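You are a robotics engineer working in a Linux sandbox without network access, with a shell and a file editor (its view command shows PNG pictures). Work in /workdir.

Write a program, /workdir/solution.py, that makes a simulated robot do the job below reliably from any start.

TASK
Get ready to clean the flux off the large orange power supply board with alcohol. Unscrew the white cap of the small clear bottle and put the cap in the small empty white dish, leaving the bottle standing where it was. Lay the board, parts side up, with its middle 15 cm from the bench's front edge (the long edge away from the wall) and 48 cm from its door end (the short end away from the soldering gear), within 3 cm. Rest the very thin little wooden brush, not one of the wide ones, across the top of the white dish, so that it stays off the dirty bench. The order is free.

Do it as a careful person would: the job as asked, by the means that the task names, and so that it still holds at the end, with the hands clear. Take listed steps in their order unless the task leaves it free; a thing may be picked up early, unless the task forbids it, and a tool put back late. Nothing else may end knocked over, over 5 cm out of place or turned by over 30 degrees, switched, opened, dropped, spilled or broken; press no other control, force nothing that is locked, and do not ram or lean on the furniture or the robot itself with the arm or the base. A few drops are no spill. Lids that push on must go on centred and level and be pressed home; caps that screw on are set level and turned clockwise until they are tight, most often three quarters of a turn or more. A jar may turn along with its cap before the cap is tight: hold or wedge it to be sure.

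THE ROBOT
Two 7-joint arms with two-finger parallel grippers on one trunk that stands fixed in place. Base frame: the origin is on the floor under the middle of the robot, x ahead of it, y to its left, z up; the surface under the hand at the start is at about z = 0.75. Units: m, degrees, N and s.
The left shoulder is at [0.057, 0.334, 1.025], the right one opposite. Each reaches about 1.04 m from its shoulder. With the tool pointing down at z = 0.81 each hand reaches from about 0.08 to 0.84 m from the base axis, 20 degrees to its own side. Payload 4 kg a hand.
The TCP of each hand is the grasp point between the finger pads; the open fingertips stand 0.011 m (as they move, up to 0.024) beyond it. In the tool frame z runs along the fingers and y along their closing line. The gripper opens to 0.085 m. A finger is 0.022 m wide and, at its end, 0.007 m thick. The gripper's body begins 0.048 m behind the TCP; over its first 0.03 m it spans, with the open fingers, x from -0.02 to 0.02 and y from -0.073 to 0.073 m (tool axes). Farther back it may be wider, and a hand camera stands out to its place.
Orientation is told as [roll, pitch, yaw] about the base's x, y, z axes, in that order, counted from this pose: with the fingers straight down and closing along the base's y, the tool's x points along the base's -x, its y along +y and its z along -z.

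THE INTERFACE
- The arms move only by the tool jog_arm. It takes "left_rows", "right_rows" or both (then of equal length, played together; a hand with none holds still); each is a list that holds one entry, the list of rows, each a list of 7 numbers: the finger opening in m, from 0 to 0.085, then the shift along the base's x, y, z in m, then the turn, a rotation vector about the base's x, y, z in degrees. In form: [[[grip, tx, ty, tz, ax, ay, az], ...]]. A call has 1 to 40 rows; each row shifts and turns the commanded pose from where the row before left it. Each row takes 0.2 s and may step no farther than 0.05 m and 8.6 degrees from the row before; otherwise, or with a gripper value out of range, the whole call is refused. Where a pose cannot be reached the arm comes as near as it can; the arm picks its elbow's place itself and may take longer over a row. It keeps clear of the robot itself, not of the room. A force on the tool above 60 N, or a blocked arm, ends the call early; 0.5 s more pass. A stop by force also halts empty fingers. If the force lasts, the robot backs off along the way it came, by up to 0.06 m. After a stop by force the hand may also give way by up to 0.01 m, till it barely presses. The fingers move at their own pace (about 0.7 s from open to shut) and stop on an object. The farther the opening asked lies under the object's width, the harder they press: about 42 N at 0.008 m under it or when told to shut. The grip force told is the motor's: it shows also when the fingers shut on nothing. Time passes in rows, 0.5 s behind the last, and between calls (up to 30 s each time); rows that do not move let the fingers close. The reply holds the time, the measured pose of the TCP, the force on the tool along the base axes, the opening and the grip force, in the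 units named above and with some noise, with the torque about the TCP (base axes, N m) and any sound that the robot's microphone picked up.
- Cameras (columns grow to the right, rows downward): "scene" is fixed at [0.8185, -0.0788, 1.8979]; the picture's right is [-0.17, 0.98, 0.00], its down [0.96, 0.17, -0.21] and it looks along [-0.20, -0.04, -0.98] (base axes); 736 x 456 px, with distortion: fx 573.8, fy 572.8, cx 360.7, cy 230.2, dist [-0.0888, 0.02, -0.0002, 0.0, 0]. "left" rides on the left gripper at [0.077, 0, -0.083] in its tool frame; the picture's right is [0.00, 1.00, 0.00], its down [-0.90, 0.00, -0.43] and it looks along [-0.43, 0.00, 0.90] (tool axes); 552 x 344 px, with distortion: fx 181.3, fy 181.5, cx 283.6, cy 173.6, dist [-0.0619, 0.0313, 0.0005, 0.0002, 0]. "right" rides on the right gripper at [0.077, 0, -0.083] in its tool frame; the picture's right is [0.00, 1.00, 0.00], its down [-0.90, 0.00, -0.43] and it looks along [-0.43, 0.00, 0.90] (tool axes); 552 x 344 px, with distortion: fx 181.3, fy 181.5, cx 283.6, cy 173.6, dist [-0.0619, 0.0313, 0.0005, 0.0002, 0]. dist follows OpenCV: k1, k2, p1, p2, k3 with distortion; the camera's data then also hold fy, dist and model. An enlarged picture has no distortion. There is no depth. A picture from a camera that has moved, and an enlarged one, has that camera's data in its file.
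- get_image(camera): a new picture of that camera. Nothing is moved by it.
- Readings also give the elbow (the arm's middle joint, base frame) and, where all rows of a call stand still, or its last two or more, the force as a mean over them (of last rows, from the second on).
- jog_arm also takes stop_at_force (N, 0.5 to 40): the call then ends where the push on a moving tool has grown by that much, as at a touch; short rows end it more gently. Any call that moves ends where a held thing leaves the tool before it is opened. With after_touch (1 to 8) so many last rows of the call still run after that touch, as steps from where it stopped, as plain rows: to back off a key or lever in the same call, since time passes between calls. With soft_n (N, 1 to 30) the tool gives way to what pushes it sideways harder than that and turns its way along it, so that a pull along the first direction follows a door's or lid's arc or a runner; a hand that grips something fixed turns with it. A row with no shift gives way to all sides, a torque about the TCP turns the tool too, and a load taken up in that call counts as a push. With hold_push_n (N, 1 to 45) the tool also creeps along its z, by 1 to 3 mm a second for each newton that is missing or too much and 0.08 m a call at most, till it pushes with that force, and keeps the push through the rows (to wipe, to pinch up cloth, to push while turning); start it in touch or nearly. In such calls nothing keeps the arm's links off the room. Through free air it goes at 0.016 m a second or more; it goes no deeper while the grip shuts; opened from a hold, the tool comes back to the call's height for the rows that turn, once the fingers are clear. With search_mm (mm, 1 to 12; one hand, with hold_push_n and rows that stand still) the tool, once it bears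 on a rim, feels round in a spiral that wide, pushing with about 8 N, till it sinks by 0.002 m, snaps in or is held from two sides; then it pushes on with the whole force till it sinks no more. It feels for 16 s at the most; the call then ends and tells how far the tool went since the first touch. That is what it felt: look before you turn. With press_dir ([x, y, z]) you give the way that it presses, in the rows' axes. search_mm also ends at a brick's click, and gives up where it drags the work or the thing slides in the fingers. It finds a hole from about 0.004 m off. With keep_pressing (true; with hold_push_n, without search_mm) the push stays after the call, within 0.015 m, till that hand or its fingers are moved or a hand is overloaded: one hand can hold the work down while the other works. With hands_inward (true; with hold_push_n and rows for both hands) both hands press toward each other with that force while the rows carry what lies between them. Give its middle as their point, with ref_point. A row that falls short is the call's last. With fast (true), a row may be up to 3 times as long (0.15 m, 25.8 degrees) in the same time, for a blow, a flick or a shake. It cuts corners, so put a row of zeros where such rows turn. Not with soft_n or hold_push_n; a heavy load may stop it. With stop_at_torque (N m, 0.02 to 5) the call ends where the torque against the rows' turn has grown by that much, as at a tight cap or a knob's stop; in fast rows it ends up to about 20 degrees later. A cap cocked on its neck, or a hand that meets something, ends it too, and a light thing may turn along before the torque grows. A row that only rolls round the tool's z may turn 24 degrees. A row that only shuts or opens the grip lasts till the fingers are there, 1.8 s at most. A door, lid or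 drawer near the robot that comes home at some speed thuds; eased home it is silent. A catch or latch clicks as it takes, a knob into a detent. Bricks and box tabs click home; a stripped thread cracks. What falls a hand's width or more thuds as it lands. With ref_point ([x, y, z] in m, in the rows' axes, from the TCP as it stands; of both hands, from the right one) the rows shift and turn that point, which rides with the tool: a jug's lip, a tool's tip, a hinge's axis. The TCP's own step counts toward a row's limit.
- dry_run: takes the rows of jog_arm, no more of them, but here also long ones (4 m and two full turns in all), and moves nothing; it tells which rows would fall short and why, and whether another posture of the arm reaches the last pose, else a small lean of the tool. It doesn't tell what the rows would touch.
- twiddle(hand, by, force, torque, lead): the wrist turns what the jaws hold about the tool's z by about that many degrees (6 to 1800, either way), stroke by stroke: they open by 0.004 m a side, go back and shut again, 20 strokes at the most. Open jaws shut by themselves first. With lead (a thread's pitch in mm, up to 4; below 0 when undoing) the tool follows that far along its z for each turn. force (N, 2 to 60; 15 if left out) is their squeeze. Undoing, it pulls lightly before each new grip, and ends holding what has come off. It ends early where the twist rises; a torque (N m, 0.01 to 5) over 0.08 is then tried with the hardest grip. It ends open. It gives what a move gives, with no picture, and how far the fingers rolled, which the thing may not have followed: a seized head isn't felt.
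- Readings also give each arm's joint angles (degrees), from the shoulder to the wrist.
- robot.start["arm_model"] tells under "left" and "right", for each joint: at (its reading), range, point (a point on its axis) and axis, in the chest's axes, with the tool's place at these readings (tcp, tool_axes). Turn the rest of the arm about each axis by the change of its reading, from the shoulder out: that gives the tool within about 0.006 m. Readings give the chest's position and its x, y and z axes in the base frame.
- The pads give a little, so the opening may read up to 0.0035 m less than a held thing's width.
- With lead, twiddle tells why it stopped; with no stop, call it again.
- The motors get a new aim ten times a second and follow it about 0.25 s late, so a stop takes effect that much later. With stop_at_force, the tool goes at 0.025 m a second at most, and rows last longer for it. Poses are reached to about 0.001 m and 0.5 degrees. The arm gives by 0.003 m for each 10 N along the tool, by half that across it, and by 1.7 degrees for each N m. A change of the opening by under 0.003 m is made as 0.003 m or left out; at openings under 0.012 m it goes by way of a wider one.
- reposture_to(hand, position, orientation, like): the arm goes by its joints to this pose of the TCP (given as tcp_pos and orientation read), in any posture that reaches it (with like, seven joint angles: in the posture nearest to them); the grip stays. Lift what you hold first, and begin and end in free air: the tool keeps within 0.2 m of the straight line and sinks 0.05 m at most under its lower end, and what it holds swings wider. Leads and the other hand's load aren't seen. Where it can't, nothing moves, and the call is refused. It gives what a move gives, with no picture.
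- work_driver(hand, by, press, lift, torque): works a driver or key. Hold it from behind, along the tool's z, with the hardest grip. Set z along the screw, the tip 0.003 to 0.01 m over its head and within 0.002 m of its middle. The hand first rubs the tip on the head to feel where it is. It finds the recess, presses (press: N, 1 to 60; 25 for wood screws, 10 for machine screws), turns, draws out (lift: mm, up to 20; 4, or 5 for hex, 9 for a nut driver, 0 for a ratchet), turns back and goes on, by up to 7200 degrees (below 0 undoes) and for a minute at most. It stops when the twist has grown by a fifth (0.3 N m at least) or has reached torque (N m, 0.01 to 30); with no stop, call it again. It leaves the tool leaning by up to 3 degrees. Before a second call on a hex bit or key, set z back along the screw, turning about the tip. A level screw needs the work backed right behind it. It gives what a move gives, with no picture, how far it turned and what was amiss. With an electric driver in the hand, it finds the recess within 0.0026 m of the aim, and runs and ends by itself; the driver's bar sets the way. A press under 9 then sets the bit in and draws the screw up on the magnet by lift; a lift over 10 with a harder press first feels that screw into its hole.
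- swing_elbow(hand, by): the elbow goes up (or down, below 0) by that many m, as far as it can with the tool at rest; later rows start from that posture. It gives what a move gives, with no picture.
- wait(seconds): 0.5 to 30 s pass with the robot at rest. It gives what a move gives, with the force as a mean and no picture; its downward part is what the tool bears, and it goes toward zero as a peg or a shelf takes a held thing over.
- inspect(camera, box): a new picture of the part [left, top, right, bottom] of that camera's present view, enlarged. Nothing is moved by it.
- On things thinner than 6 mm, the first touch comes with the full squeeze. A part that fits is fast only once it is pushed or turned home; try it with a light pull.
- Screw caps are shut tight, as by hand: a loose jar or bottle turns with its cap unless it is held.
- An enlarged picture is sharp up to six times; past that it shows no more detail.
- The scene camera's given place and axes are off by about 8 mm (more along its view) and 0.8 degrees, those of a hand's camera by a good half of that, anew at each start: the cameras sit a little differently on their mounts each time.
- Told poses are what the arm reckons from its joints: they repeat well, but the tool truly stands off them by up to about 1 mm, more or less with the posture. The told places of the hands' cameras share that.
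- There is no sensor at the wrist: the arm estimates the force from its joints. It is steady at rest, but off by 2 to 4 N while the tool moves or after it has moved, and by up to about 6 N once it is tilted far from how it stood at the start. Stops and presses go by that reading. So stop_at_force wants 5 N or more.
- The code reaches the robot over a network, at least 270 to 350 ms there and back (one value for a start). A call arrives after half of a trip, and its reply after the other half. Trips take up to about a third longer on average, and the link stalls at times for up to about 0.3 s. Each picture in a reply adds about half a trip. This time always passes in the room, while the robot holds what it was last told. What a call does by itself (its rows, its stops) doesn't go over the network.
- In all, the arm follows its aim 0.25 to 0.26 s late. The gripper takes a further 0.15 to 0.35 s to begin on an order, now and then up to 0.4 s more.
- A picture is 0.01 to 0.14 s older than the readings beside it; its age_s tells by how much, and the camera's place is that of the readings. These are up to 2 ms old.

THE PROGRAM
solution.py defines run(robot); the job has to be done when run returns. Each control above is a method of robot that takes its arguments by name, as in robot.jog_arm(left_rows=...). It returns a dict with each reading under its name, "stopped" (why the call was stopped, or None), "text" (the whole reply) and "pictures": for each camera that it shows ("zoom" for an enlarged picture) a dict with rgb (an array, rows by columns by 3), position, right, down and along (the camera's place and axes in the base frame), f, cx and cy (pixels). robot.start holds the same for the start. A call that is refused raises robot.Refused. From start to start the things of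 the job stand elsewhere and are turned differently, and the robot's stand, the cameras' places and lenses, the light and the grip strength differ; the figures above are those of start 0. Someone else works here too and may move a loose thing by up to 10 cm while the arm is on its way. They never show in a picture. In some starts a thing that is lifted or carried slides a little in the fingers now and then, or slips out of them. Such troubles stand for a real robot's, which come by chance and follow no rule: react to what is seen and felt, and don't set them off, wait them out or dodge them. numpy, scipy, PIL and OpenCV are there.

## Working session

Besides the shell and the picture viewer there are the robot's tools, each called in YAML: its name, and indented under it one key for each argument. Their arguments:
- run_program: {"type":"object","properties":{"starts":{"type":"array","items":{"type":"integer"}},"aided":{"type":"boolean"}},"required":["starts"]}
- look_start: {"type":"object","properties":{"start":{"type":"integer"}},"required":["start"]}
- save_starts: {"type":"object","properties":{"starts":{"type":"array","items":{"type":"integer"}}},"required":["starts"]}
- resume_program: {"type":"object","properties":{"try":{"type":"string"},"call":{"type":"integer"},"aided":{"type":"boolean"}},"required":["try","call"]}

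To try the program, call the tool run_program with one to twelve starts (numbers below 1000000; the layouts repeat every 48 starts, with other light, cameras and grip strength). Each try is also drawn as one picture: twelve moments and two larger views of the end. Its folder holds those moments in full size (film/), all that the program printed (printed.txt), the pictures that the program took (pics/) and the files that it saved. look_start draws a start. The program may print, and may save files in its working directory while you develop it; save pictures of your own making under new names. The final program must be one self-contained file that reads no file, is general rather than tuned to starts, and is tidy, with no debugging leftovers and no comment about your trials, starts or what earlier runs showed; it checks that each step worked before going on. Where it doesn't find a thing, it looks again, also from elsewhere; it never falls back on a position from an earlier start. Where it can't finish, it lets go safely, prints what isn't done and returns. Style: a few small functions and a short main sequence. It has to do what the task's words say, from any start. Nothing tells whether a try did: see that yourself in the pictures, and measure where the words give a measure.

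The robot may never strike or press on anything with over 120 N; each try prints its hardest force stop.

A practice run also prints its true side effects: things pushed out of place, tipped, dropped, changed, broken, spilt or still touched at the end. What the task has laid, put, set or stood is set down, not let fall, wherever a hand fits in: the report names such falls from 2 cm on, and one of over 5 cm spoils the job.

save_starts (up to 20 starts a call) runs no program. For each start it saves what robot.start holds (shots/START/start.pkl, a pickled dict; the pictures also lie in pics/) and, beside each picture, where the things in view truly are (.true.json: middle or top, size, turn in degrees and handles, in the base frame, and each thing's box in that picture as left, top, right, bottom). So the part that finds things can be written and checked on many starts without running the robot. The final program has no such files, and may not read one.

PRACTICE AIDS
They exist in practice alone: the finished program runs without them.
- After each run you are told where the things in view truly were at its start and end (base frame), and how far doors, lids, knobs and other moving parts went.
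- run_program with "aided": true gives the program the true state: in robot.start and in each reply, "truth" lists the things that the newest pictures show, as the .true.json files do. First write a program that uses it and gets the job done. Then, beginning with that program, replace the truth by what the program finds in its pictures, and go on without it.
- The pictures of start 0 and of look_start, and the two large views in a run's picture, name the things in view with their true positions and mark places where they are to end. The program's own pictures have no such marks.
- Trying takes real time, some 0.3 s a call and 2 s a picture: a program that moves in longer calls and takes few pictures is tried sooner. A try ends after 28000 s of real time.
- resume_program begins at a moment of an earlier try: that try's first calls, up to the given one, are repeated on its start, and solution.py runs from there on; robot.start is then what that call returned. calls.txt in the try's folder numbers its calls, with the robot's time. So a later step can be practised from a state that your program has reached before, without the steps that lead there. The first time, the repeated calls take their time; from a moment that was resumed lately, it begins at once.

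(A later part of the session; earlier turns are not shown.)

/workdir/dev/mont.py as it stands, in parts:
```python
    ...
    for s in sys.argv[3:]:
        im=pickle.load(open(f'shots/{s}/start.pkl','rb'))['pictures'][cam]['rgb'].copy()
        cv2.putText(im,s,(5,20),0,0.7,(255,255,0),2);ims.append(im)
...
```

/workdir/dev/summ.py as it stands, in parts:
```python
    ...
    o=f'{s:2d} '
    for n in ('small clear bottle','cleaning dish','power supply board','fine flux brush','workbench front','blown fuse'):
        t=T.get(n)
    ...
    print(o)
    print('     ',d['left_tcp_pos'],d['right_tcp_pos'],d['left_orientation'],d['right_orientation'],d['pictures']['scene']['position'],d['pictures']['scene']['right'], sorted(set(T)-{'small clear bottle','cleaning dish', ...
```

View /workdir/dev/m0.png

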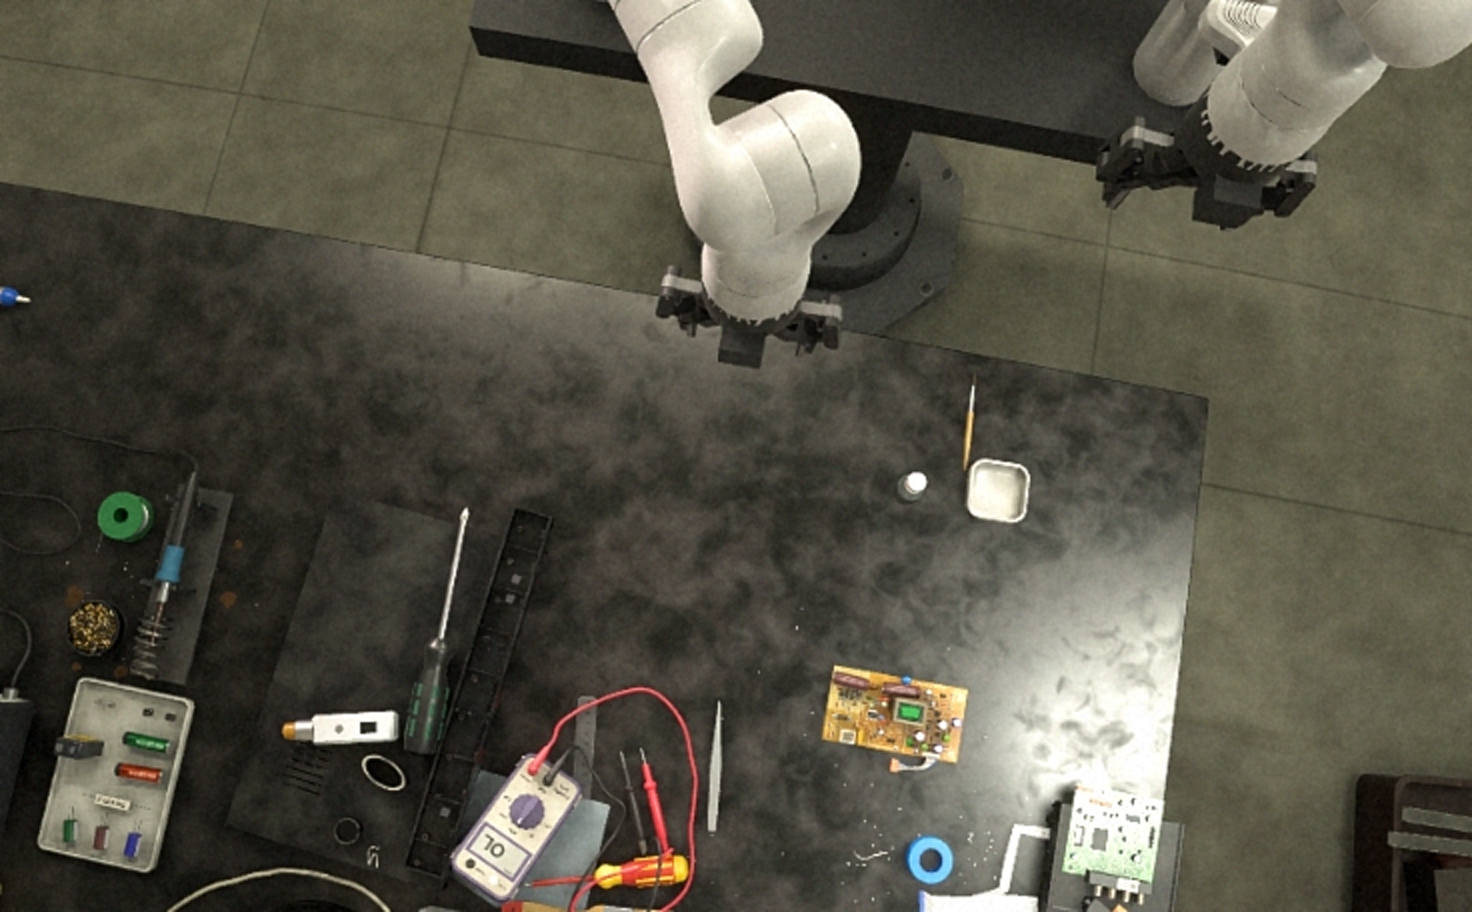

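View /workdir/dev/m1.png

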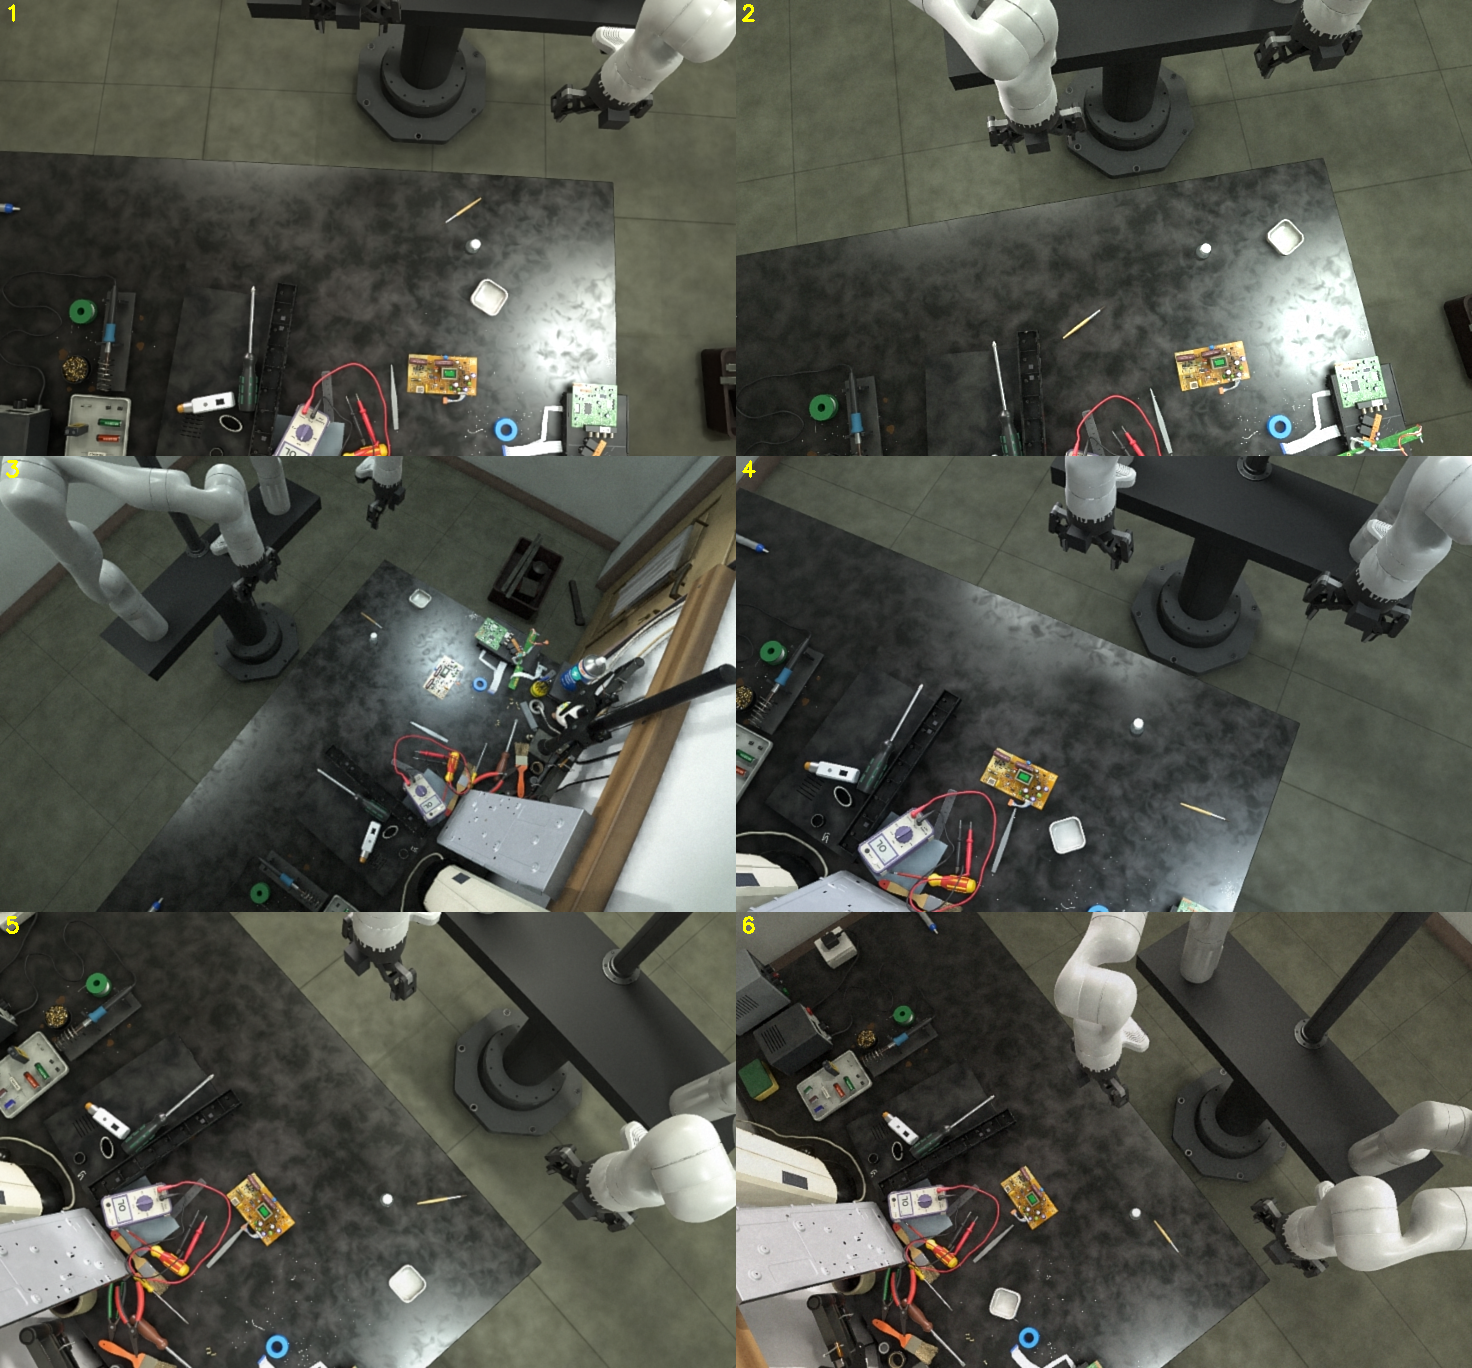

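```bash
cd /workdir; cat > dev/common.py <<'E'
import json,pickle,os,numpy as np,cv2
def load(s):
    d=pickle.load(open(f'/workdir/shots/{s}/start.pkl','rb'))
    T={}
    for c in ('scene','left','right'):
        for t in json.load(open(f'/workdir/shots/{s}/pics/000_{c}.true.json'))['things']:
            T[t['name']]=t
    return d,T
def starts(): return sorted(int(x) for x in os.listdir('/workdir/shots'))
def project(pic,P):
    P=np.asarray(P,float)-np.asarray(pic['position'])
    z=P@np.asarray(pic['along']);x=P@np.asarray(pic['right'])/z;y=P@np.asarray(pic['down'])/z
    k1,k2,p1,p2,k3=pic.get('dist',np.zeros(5)) if pic.get('dist') is not None else np.zeros(5)
    r2=x*x+y*y;k=1+k1*r2+k2*r2*r2+k3*r2**3
    xd=x*k+2*p1*x*y+p2*(r2+2*x*x);yd=y*k+p1*(r2+2*y*y)+2*p2*x*y
    uv=np.stack([pic['f']*xd+pic['cx'],pic.get('fy',pic['f'])*yd+pic['cy']],-1)
    uv[z<0.01]=-1e4
    return uv
def ortho(pic,x0,x1,y0,y1,z,res):
    xs=np.arange(x0,x1,res);ys=np.arange(y0,y1,res)
    X,Y=np.meshgrid(xs,ys,indexing='ij')
    uv=project(pic,np.stack([X,Y,np.full_like(X,z)],-1)).astype(np.float32)
    return cv2.remap(pic['rgb'],uv[...,0],uv[...,1],cv2.INTER_CUBIC)
def mont(ims,cols,out):
    h=max(i.shape[0] for i in ims);w=max(i.shape[1] for i in ims)
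    rows=(len(ims)+cols-1)//cols
    M=np.zeros((rows*h,cols*w,3),np.uint8)
    for k,i in enumerate(ims):
        if i.ndim==2:i=np.dstack([i]*3)
        M[k//cols*h:k//cols*h+i.shape[0],k%cols*w:k%cols*w+i.shape[1]]=i
    cv2.imwrite(out,M[...,::-1])
def loadpic(png):
    p=json.load(open(png[:-4]+'.json'));p['rgb']=cv2.imread(png)[...,::-1].copy()
    for k in ('position','right','down','along','dist'):
        if k in p:p[k]=np.array(p[k],float)
    return p
E
cat > dev/o1.py <<'E'
from common import *
ims=[]
for s in starts():
    d,T=load(s);p=d['pictures']['scene'];b=T['small clear bottle']['centre']
    print(s,p['f'],p['rgb'].shape,p.get('dist'),p.get('model'),'|',d['pictures']['left']['f'],d['pictures']['left']['rgb'].shape,d['pictures']['left'].get('dist'),d['pictures']['right']['f'],np.round(d['pictures']['left']['position']-d['left_tcp_pos'],3),d['pictures']['left']['along'],[T[n]['size'] for n in ('small clear bottle','cleaning dish','fine flux brush','lid')] if s<3 else '')
    im=ortho(p,b[0]-0.18,b[0]+0.42,b[1]-0.37,b[1]+0.35,0.755,0.002)
    cv2.putText(im,str(s),(5,20),0,0.7,(255,255,0),2);ims.append(im)
mont(ims[:20],5,'dev/m0.png');mont(ims[20:40],5,'dev/m1.png')
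E
python3 dev/o1.py
```

```text
0 573.8 (456, 736, 3) [-0.0888  0.02   -0.0002  0.      0.    ] radial | 181.3 (344, 552, 3) [-0.0619  0.0313  0.0005  0.0002  0.    ] 181.3 [-0.076  0.     0.082] [ 4.310e-01 -8.000e-04 -9.023e-01] [[0.029, 0.029, 0.06], [0.06, 0.06, 0.02], [0.103, 0.005, 0.005], [0.018, 0.018, 0.01]]
1 567.9 (456, 736, 3) [-0.0888  0.02   -0.0002  0.      0.    ] radial | 181.3 (344, 552, 3) [-0.0619  0.0313  0.0005  0.0002  0.    ] 181.3 [-0.077  0.001  0.083] [ 0.431  -0.0017 -0.9024] [[0.029, 0.029, 0.06], [0.06, 0.06, 0.02], [0.103, 0.005, 0.005], [0.018, 0.018, 0.01]]
2 573.8 (456, 736, 3) [-0.0888  0.02   -0.0002  0.      0.    ] radial | 181.3 (344, 552, 3) [-0.0619  0.0313  0.0005  0.0002  0.    ] 181.3 [-0.076  0.001  0.083] [ 4.302e-01 -3.000e-04 -9.027e-01] [[0.029, 0.029, 0.06], [0.06, 0.06, 0.02], [0.103, 0.005, 0.005], [0.018, 0.018, 0.01]]
3 378.7 (456, 736, 3) [-0.0888  0.02   -0.0002  0.      0.    ] radial | 181.3 (344, 552, 3) [-0.0619  0.0313  0.0005  0.0002  0.    ] 181.3 [-0.076  0.001  0.083] [ 4.303e-01  9.000e-04 -9.026e-01] 
4 546.3 (456, 736, 3) [-0.0888  0.02   -0.0002  0.      0.    ] radial | 181.3 (344, 552, 3) [-0.0619  0.0313  0.0005  0.0002  0.    ] 181.3 [-0.077  0.001  0.083] [ 0.4302 -0.0017 -0.9028] 
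5 551.2 (456, 736, 3) [-0.0888  0.02   -0.0002  0.      0.    ] radial | 181.3 (344, 552, 3) [-0.0619  0.0313  0.0005  0.0002  0.    ] 181.3 [-0.076 -0.     0.083] [ 4.305e-01  9.000e-04 -9.025e-01] 
6 492.3 (456, 736, 3) [-0.0888  0.02   -0.0002  0.      0.    ] radial | 181.3 (344, 552, 3) [-0.0619  0.0313  0.0005  0.0002  0.    ] 181.3 [-0.077 -0.001  0.082] [ 0.4312 -0.0023 -0.9023] 
7 371.3 (456, 736, 3) [-0.0888  0.02   -0.0002  0.      0.    ] radial | 181.3 (344, 552, 3) [-0.0619  0.0313  0.0005  0.0002  0.    ] 181.3 [-0.076  0.     0.083] [ 4.299e-01 -2.000e-04 -9.029e-01] 
8 548.4 (456, 736, 3) [-0.0888  0.02   -0.0002  0.      0.    ] radial | 181.3 (344, 552, 3) [-0.0619  0.0313  0.0005  0.0002  0.    ] 181.3 [-0.077  0.001  0.083] [ 4.323e-01 -3.000e-04 -9.018e-01] 
9 573.8 (456, 736, 3) [-0.0888  0.02   -0.0002  0.      0.    ] radial | 181.3 (344, 552, 3) [-0.0619  0.0313  0.0005  0.0002  0.    ] 181.3 [-0.077  0.001  0.083] [ 4.294e-01  1.000e-04 -9.031e-01] 
10 504.3 (456, 736, 3) [-0.0888  0.02   -0.0002  0.      0.    ] radial | 181.3 (344, 552, 3) [-0.0619  0.0313  0.0005  0.0002  0.    ] 181.3 [-0.076  0.     0.083] [ 4.306e-01 -1.000e-04 -9.026e-01] 
11 573.8 (456, 736, 3) [-0.0888  0.02   -0.0002  0.      0.    ] radial | 181.3 (344, 552, 3) [-0.0619  0.0313  0.0005  0.0002  0.    ] 181.3 [-0.076 -0.001  0.083] [ 4.298e-01 -1.000e-04 -9.029e-01] 
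12 555.2 (456, 736, 3) [-0.0888  0.02   -0.0002  0.      0.    ] radial | 181.3 (344, 552, 3) [-0.0619  0.0313  0.0005  0.0002  0.    ] 181.3 [-0.077 -0.     0.082] [ 4.307e-01 -6.000e-04 -9.025e-01] 
13 478.9 (456, 736, 3) [-0.0888  0.02   -0.0002  0.      0.    ] radial | 181.3 (344, 552, 3) [-0.0619  0.0313  0.0005  0.0002  0.    ] 181.3 [-0.076  0.001  0.083] [ 4.302e-01 -4.000e-04 -9.027e-01] 
14 573.8 (456, 736, 3) [-0.0888  0.02   -0.0002  0.      0.    ] radial | 181.3 (344, 552, 3) [-0.0619  0.0313  0.0005  0.0002  0.    ] 181.3 [-0.078  0.     0.082] [ 0.4304 -0.0012 -0.9026] 
15 573.8 (456, 736, 3) [-0.0888  0.02   -0.0002  0.      0.    ] radial | 181.3 (344, 552, 3) [-0.0619  0.0313  0.0005  0.0002  0.    ] 181.3 [-0.077  0.     0.082] [ 0.4327  0.0011 -0.9015] 
16 573.8 (456, 736, 3) [-0.0888  0.02   -0.0002  0.      0.    ] radial | 181.3 (344, 552, 3) [-0.0619  0.0313  0.0005  0.0002  0.    ] 181.3 [-0.077  0.001  0.082] [ 4.322e-01  6.000e-04 -9.018e-01] 
17 350.8 (456, 736, 3) [-0.0888  0.02   -0.0002  0.      0.    ] radial | 181.3 (344, 552, 3) [-0.0619  0.0313  0.0005  0.0002  0.    ] 181.3 [-0.077 -0.001  0.083] [ 4.324e-01 -5.000e-04 -9.017e-01] 
18 316.0 (456, 736, 3) [-0.0888  0.02   -0.0002  0.      0.    ] radial | 181.3 (344, 552, 3) [-0.0619  0.0313  0.0005  0.0002  0.    ] 181.3 [-0.078  0.     0.082] [ 4.321e-01 -9.000e-04 -9.019e-01] 
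19 435.2 (456, 736, 3) [-0.0888  0.02   -0.0002  0.      0.    ] radial | 181.3 (344, 552, 3) [-0.0619  0.0313  0.0005  0.0002  0.    ] 181.3 [-0.078 -0.     0.082] [ 4.306e-01  7.000e-04 -9.025e-01] 
20 573.8 (456, 736, 3) [-0.0888  0.02   -0.0002  0.      0.    ] radial | 181.3 (344, 552, 3) [-0.0619  0.0313  0.0005  0.0002  0.    ] 181.3 [-0.076  0.     0.083] [ 4.316e-01 -4.000e-04 -9.020e-01] 
21 416.8 (456, 736, 3) [-0.0888  0.02   -0.0002  0.      0.    ] radial | 181.3 (344, 552, 3) [-0.0619  0.0313  0.0005  0.0002  0.    ] 181.3 [-0.076  0.001  0.082] [ 0.4326 -0.002  -0.9016] 
22 573.8 (456, 736, 3) [-0.0888  0.02   -0.0002  0.      0.    ] radial | 181.3 (344, 552, 3) [-0.0619  0.0313  0.0005  0.0002  0.    ] 181.3 [-0.078  0.001  0.083] [ 4.306e-01 -3.000e-04 -9.025e-01] 
23 478.5 (456, 736, 3) [-0.0888  0.02   -0.0002  0.      0.    ] radial | 181.3 (344, 552, 3) [-0.0619  0.0313  0.0005  0.0002  0.    ] 181.3 [-0.078  0.     0.083] [ 4.291e-01  8.000e-04 -9.033e-01] 
24 507.2 (456, 736, 3) [-0.0888  0.02   -0.0002  0.      0.    ] radial | 181.3 (344, 552, 3) [-0.0619  0.0313  0.0005  0.0002  0.    ] 181.3 [-0.076  0.     0.082] [ 4.317e-01  8.000e-04 -9.020e-01] 
25 548.0 (456, 736, 3) [-0.0888  0.02   -0.0002  0.      0.    ] radial | 181.3 (344, 552, 3) [-0.0619  0.0313  0.0005  0.0002  0.    ] 181.3 [-0.077  0.001  0.083] [ 0.4324 -0.001  -0.9017] 
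26 573.8 (456, 736, 3) [-0.0888  0.02   -0.0002  0.      0.    ] radial | 181.3 (344, 552, 3) [-0.0619  0.0313  0.0005  0.0002  0.    ] 181.3 [-0.077  0.001  0.083] [ 4.300e-01 -2.000e-04 -9.028e-01] 
27 572.3 (456, 736, 3) [-0.0888  0.02   -0.0002  0.      0.    ] radial | 181.3 (344, 552, 3) [-0.0619  0.0313  0.0005  0.0002  0.    ] 181.3 [-0.078 -0.     0.083] [ 0.4302  0.0013 -0.9027] 
28 388.3 (456, 736, 3) [-0.0888  0.02   -0.0002  0.      0.    ] radial | 181.3 (344, 552, 3) [-0.0619  0.0313  0.0005  0.0002  0.    ] 181.3 [-0.077  0.001  0.083] [ 4.303e-01  9.000e-04 -9.027e-01] 
29 573.8 (456, 736, 3) [-0.0888  0.02   -0.0002  0.      0.    ] radial | 181.3 (344, 552, 3) [-0.0619  0.0313  0.0005  0.0002  0.    ] 181.3 [-0.076  0.     0.083] [ 4.294e-01 -6.000e-04 -9.031e-01] 
30 568.2 (456, 736, 3) [-0.0888  0.02   -0.0002  0.      0.    ] radial | 181.3 (344, 552, 3) [-0.0619  0.0313  0.0005  0.0002  0.    ] 181.3 [-0.077 -0.001  0.083] [ 0.4282 -0.0012 -0.9036] 
31 573.8 (456, 736, 3) [-0.0888  0.02   -0.0002  0.      0.    ] radial | 181.3 (344, 552, 3) [-0.0619  0.0313  0.0005  0.0002  0.    ] 181.3 [-0.076 -0.     0.083] [ 0.4298  0.0011 -0.9029] 
32 559.4 (456, 736, 3) [-0.0888  0.02   -0.0002  0.      0.    ] radial | 181.3 (344, 552, 3) [-0.0619  0.0313  0.0005  0.0002  0.    ] 181.3 [-0.077  0.     0.083] [ 4.293e-01  9.000e-04 -9.032e-01] 
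33 366.0 (456, 736, 3) [-0.0888  0.02   -0.0002  0.      0.    ] radial | 181.3 (344, 552, 3) [-0.0619  0.0313  0.0005  0.0002  0.    ] 181.3 [-0.077  0.     0.083] [ 0.4299 -0.0016 -0.9029] 
34 524.3 (456, 736, 3) [-0.0888  0.02   -0.0002  0.      0.    ] radial | 181.3 (344, 552, 3) [-0.0619  0.0313  0.0005  0.0002  0.    ] 181.3 [-0.076 -0.     0.079] [ 4.292e-01  4.000e-04 -9.032e-01] 
35 402.5 (456, 736, 3) [-0.0888  0.02   -0.0002  0.      0.    ] radial | 181.3 (344, 552, 3) [-0.0619  0.0313  0.0005  0.0002  0.    ] 181.3 [-0.077 -0.     0.083] [ 0.4297  0.0014 -0.903 ] 
36 467.9 (456, 736, 3) [-0.0888  0.02   -0.0002  0.      0.    ] radial | 181.3 (344, 552, 3) [-0.0619  0.0313  0.0005  0.0002  0.    ] 181.3 [-0.076 -0.     0.083] [ 4.308e-01  7.000e-04 -9.025e-01] 
37 537.4 (456, 736, 3) [-0.0888  0.02   -0.0002  0.      0.    ] radial | 181.3 (344, 552, 3) [-0.0619  0.0313  0.0005  0.0002  0.    ] 181.3 [-0.078 -0.     0.082] [ 0.4304 -0.0017 -0.9026] 
```

View /workdir/dev/m0.png

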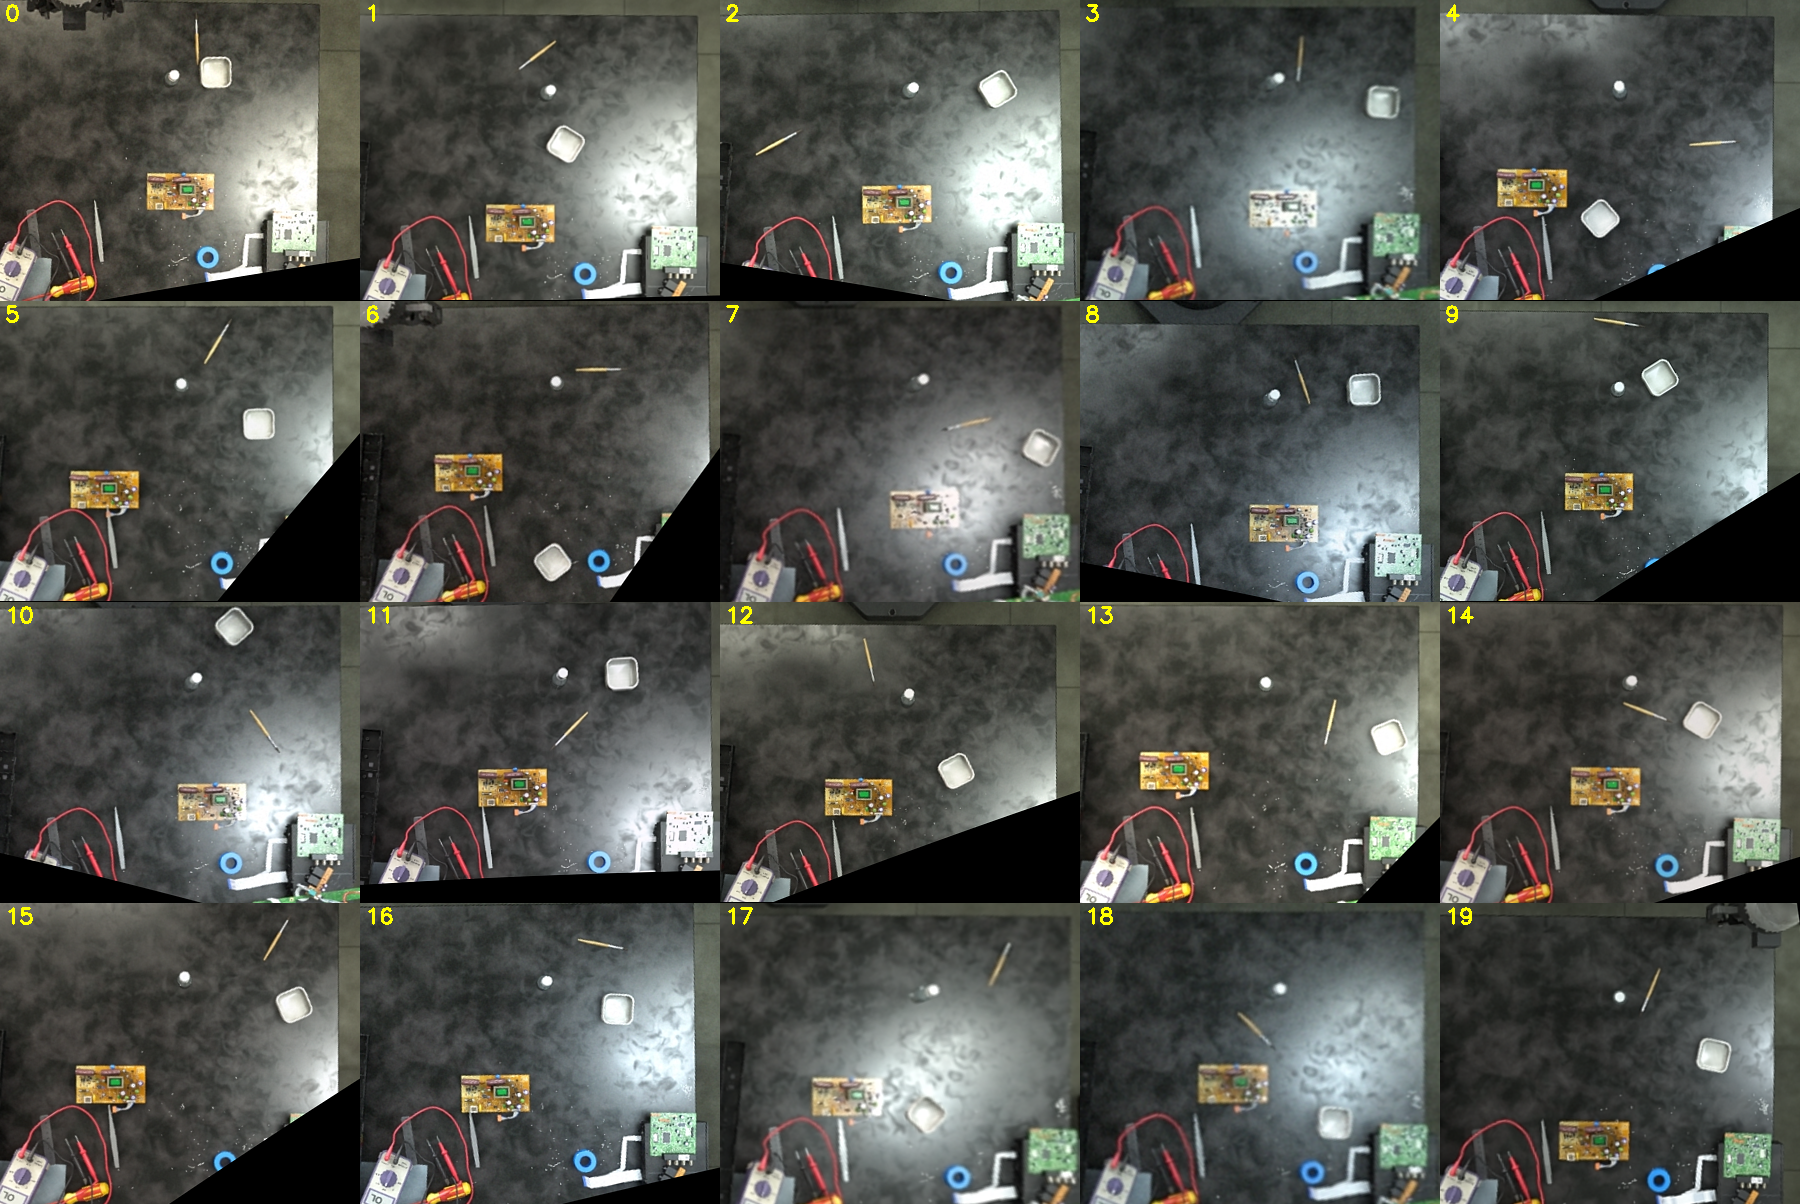

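View /workdir/dev/m1.png

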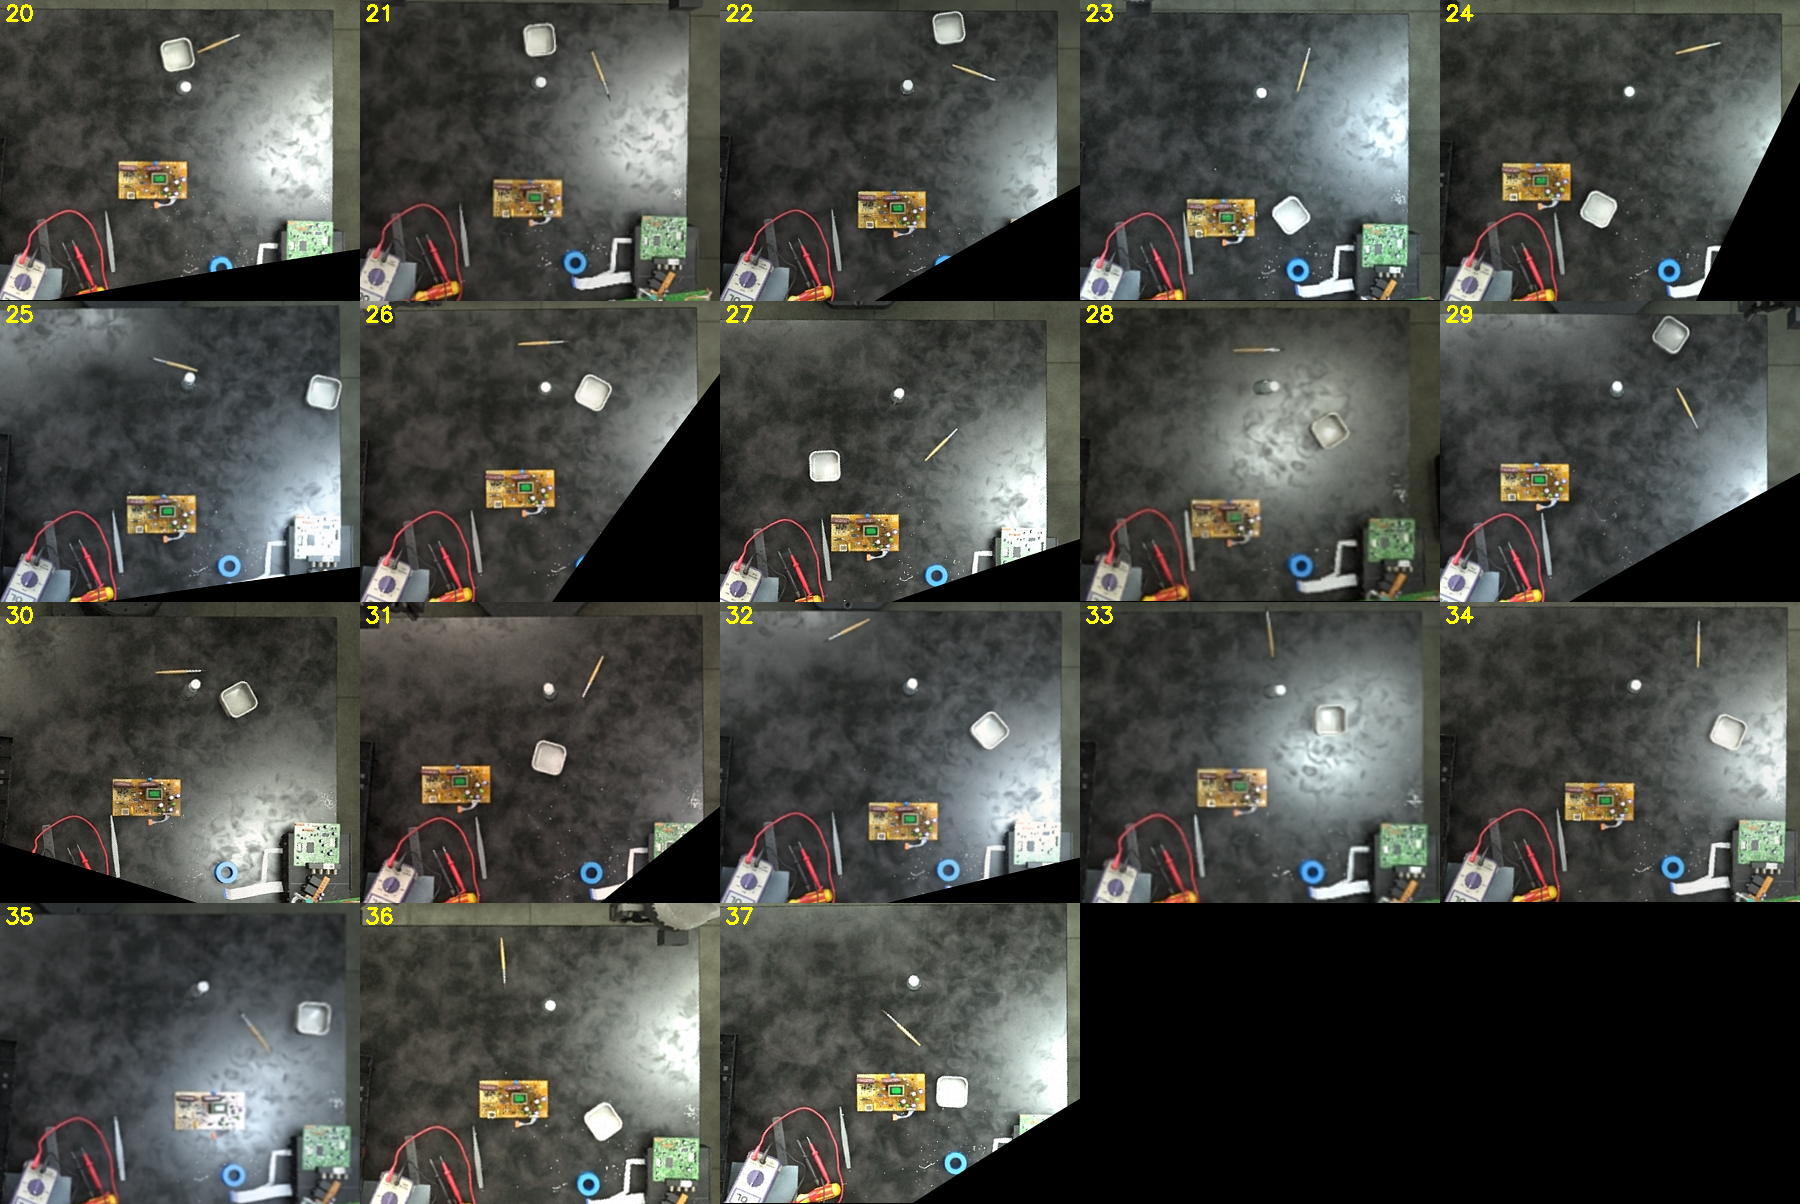

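```bash
cd /workdir; cat > dev/base.py <<'E'
import numpy as np, cv2, pickle
from scipy.spatial.transform import Rotation as Rot
DOWN=np.diag([-1.,1.,-1.])
def project(pic,P):
    P=np.asarray(P,float)-np.asarray(pic['position'])
    z=P@np.asarray(pic['along']);x=P@np.asarray(pic['right'])/z;y=P@np.asarray(pic['down'])/z
    k1,k2,p1,p2,k3=pic['dist'] if pic.get('dist') is not None else np.zeros(5)
    r2=x*x+y*y;k=1+k1*r2+k2*r2*r2+k3*r2**3
    xd=x*k+2*p1*x*y+p2*(r2+2*x*x);yd=y*k+p1*(r2+2*y*y)+2*p2*x*y
    return np.stack([pic['f']*xd+pic['cx'],pic.get('fy',pic['f'])*yd+pic['cy']],-1)
def frame(az,tilt,roll=0):
    return Rot.from_euler('z',az,degrees=True).as_matrix()@Rot.from_euler('y',-tilt,degrees=True).as_matrix()@DOWN@Rot.from_euler('z',roll,degrees=True).as_matrix()
class Rig:
    def __init__(s,robot):
        s.r=robot;s.last=robot.start;s.pics=dict(robot.start['pictures']);s.T={};s.note(robot.start)
    def note(s,rep):
        if 'left_tcp_pos' in rep: s.last=rep
        s.pics.update(rep.get('pictures',{}))
        tr=rep.get('truth')
        if tr:
            for t in (tr['things'] if isinstance(tr,dict) else tr): s.T[t['name']]=t
        return rep
    def pose(s,h):
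        return np.array(s.last[h+'_tcp_pos']),Rot.from_euler('xyz',s.last[h+'_orientation'],degrees=True).as_matrix()@DOWN
    def rows(s,h,p,R,g,step=0.045):
        p0,R0=s.pose(h)
        if R is None:R=R0
        d=np.array(p)-p0;w=Rot.from_matrix(R@R0.T).as_rotvec(degrees=True)
        n=int(max(1,np.ceil(np.linalg.norm(d)/step),np.ceil(np.linalg.norm(w)/8)))
        return [[float(g),*(d/n).tolist(),*(w/n).tolist()]]*n
    def move(s,h,p,R,g,step=0.045,**k):
        rep=s.note(s.r.jog_arm(**{h+'_rows':[s.rows(h,p,R,g,step)]},**k))
        print('move',h,np.round(p,4),'->',rep[h+'_tcp_pos'],rep[h+'_orientation'],'q',rep[h+'_joint angles'],'F',rep[h+'_ft_force'],'g',rep[h+'_grip_width'],rep[h+'_gripper_force'],rep['stopped'],'t',rep['time'],list(rep['pictures']))
        return rep
    def repose(s,h,p,R,like=None):
        k={} if like is None else {'like':[float(x) for x in like]}
        rep=s.note(s.r.reposture_to(hand=h,position=[float(x) for x in p],orientation=Rot.from_matrix(R@DOWN).as_euler('xyz',degrees=True).tolist(),**k))
        print('repose',h,np.round(p,4),'->',rep[h+'_tcp_pos'],rep[h+'_orientation'],'q',rep[h+'_joint angles'],rep['stopped'],'t',rep['time'])
        return rep
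    def zoom(s,cam,P,half):
        if cam!='scene': s.note(s.r.get_image(camera=cam))
        pic=s.pics[cam];u,v=project(pic,P);d=(np.array(P)-pic['position'])@pic['along'];r=half*pic['f']/d
        H,W=pic['rgb'].shape[:2]
        box=[int(max(0,u-r)),int(max(0,v-r)),int(min(W,u+r)),int(min(H,v+r))]
        rep=s.note(s.r.inspect(camera=cam,box=box));z=rep['pictures']['zoom']
        print('zoom',cam,box,{k:(v if k!='rgb' else v.shape) for k,v in z.items()})
        return z
E
cat > dev/e1.py <<'E'
def run(robot):
    g=Rig(robot);T=g.T
    print(type(robot.start['truth']))
    for n,h in (('small clear bottle',.04),('cleaning dish',.06),('power supply board',.1),('fine flux brush',.08)):
        g.zoom('scene',T[n]['centre'],h)
    rep=robot.inspect(camera='scene',box=[300,150,668,378]);print(rep['text'],rep.keys(),rep['pictures']['zoom']['rgb'].shape)
    rep=g.move('right',[0.45,-0.25,1.0],frame(0,0),0.085);print(rep['text'])
    b=np.array(T['power supply board']['centre'])
    g.move('left',b+[-0.07,0,0.09],frame(0,10),0.085)
    g.zoom('left',b,0.085)
    g.move('left',b+[-0.09,0,0.04],frame(0,35),0.085)
    g.zoom('left',b,0.085)
    g.move('left',b+[-0.09,0,0.15],frame(0,0),0.085)
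    b=np.array(T['small clear bottle']['centre'])
    g.move('left',b+[-0.07,0,0.13],frame(0,0),0.085)
    g.zoom('left',T['fine flux brush']['centre'],0.07)
    g.zoom('left',T['cleaning dish']['centre'],0.05)
    g.move('left',b+[-0.04,0,0.04],frame(0,45),0.085)
    g.zoom('left',b,0.05)
    g.zoom('left',T['cleaning dish']['centre'],0.07)
E
cat dev/base.py dev/e1.py > solution.py
```

```text
(no output)
```

run_program:
  starts: [0]
  aided: true

```text
start 0: the program ran to its end; ended at 26 s after 23 calls; force stops 0; side effects: none; picture: runs/003_start0/film.png
truly, at the start (base frame, m): small clear bottle middle [0.6, 0.1, 0.78], turned -90.0 degrees; cleaning dish middle [0.585, 0.19, 0.76], turned 92.0 degrees; power supply board middle [0.831, 0.124, 0.761], turned 90.0 degrees; workbench front top [0.57, -0.12, 0.75], turned -90.0 degrees; fine flux brush middle [0.516, 0.154, 0.753], turned -178.0 degrees; lid middle [0.6, 0.1, 0.808], turned -90.0 degrees; blown fuse middle [0.835, 0.072, 0.756], turned 90.0 degrees; player front panel middle [0.872, -0.278, 0.789], turned -5.0 degrees; tweezers leg middle [0.914, -0.041, 0.755], turned to -0.0 degrees (shut 0.0, open 4.0)
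truly, at the end (base frame, m): small clear bottle middle [0.6, 0.1, 0.78], turned -90.0 degrees; cleaning dish middle [0.585, 0.19, 0.76], turned 92.0 degrees; power supply board middle [0.831, 0.124, 0.761], turned 90.0 degrees; workbench front top [0.57, -0.12, 0.75], turned -90.0 degrees; fine flux brush middle [0.516, 0.154, 0.753], turned -178.0 degrees; lid middle [0.6, 0.1, 0.808], turned -90.0 degrees; blown fuse middle [0.835, 0.072, 0.756], turned 90.0 degrees; tweezers leg middle [0.914, -0.041, 0.755], turned to -0.0 degrees (shut 0.0, open 4.0); blue thread tape middle [0.955, 0.179, 0.756], turned -90.0 degrees; narrow ribbon cable middle [0.946, 0.257, 0.756], turned to 2.0 degrees (shut -12.0, open 80.0); main circuit board middle [0.908, 0.346, 0.786], turned -92.0 degrees; red test probe middle [0.946, -0.096, 0.755], turned -155.0 degrees; steel rule middle [0.911, -0.172, 0.751], turned -172.0 degrees
truly, parts that move: tweezers leg turns from 0 (shut) to 4 (open) degrees: -0 at the start, -0 to -0 on the way, -0 at the end; narrow ribbon cable turns from -12 (shut) to 80 (open) degrees: 2 at the start, 2 to 2 on the way, 2 at the end; wide ribbon cable turns from -12 (shut) to 80 (open) degrees: -0 at the start, -0 to -0 on the way, -0 at the end; volume shaft turns from 0 (shut) to 270 (open) degrees: 0 at the start, 0 to 0 on the way, 0 at the end
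0.8517] [0.2, -10.0, 0.1] q [3.8, 71.4, -60.3, 38.4, 61.6, 79.8, 142.8] F [1.4, 0.5, 0.9] g 0.0853 0.0 None t 7.8 []
zoom left [213, 134, 352, 273] {'position': array([0.6714, 0.1239, 0.919 ]), 'right': array([-0.0024,  1.    ,  0.0035]), 'down': array([ 8.117e-01, -1.000e-04,  5.840e-01]), 'along': array([ 0.584 ,  0.0041, -0.8117]), 'f': 444.2, 'cx': 278.7, 'cy': 97.9, 'age_s': 0.034, 'rgb': (347, 552, 3)}
move left [0.741 0.124 0.801] -> [0.7421, 0.1248, 0.8011] [-0.4, -34.9, 0.1] q [1.0, 59.1, -38.9, 84.3, 89.3, 39.0, 93.1] F [1.2, -1.1, -1.5] g 0.0853 0.0 None t 11.0 []
zoom left [207, 136, 359, 287] {'position': array([0.6325, 0.1247, 0.8243]), 'right': array([ 0.0017,  1.    , -0.0043]), 'down': array([0.4956, 0.0029, 0.8685]), 'along': array([ 0.8685, -0.0036, -0.4956]), 'f': 407.3, 'cx': 277.3, 'cy': 85.4, 'age_s': 0.031, 'rgb': (347, 552, 3)}
move left [0.741 0.124 0.911] -> [0.7397, 0.1241, 0.9105] [0.1, -0.4, 0.0] q [16.6, 75.0, -52.7, 1.7, 52.5, 103.7, 162.0] F [0.2, 0.5, -0.4] g 0.0853 0.0 None t 15.2 []
move left [0.53 0.1  0.91] -> [0.531, 0.1003, 0.91] [0.2, -0.1, -0.4] q [-4.8, 51.1, -62.7, 80.5, 45.8, 75.8, 120.3] F [0.4, 1.9, 0.2] g 0.0853 0.0 None t 18.0 []
zoom left [270, 86, 375, 190] {'position': array([0.4555, 0.1002, 0.9931]), 'right': array([0.0061, 1.    , 0.0042]), 'down': array([ 0.9048, -0.0073,  0.4258]), 'along': array([ 0.4258,  0.0013, -0.9048]), 'f': 591.3, 'cx': 145.8, 'cy': 292.5, 'age_s': 0.044, 'rgb': (347, 552, 3)}
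zoom left [310, 151, 378, 219] {'position': array([0.4554, 0.1002, 0.9931]), 'right': array([0.0062, 1.    , 0.0043]), 'down': array([ 0.9047, -0.0073,  0.4259]), 'along': array([ 0.4259,  0.0013, -0.9047]), 'f': 910.2, 'cx': -31.9, 'cy': 115.2, 'age_s': 0.043, 'rgb': (347, 552, 3)}
move left [0.56 0.1  0.82] -> [0.5605, 0.0997, 0.8201] [-0.5, -44.5, 0.4] q [9.9, 50.5, -42.1, 121.5, 118.7, 58.8, 40.7] F [-0.3, -1.3, -1.5] g 0.0853 0.1 None t 23.1 []
zoom left [226, 127, 341, 242] {'position': array([0.4482, 0.0997, 0.8249]), 'right': array([-0.0012,  1.    , -0.0032]), 'down': array([0.3419, 0.0034, 0.9398]), 'along': array([ 0.9398,  0.    , -0.3419]), 'f': 540.3, 'cx': 276.2, 'cy': 140.1, 'age_s': 0.046, 'rgb': (347, 552, 3)}
zoom left [306, 72, 474, 241] {'position': array([0.4482, 0.0997, 0.825 ]), 'right': array([-0.0012,  1.    , -0.0032]), 'down': array([0.3418, 0.0034, 0.9398]), 'along': array([ 0.9398,  0.    , -0.3418]), 'f': 361.9, 'cx': 57.7, 'cy': 208.7, 'age_s': 0.035, 'rgb': (347, 552, 3)}
```

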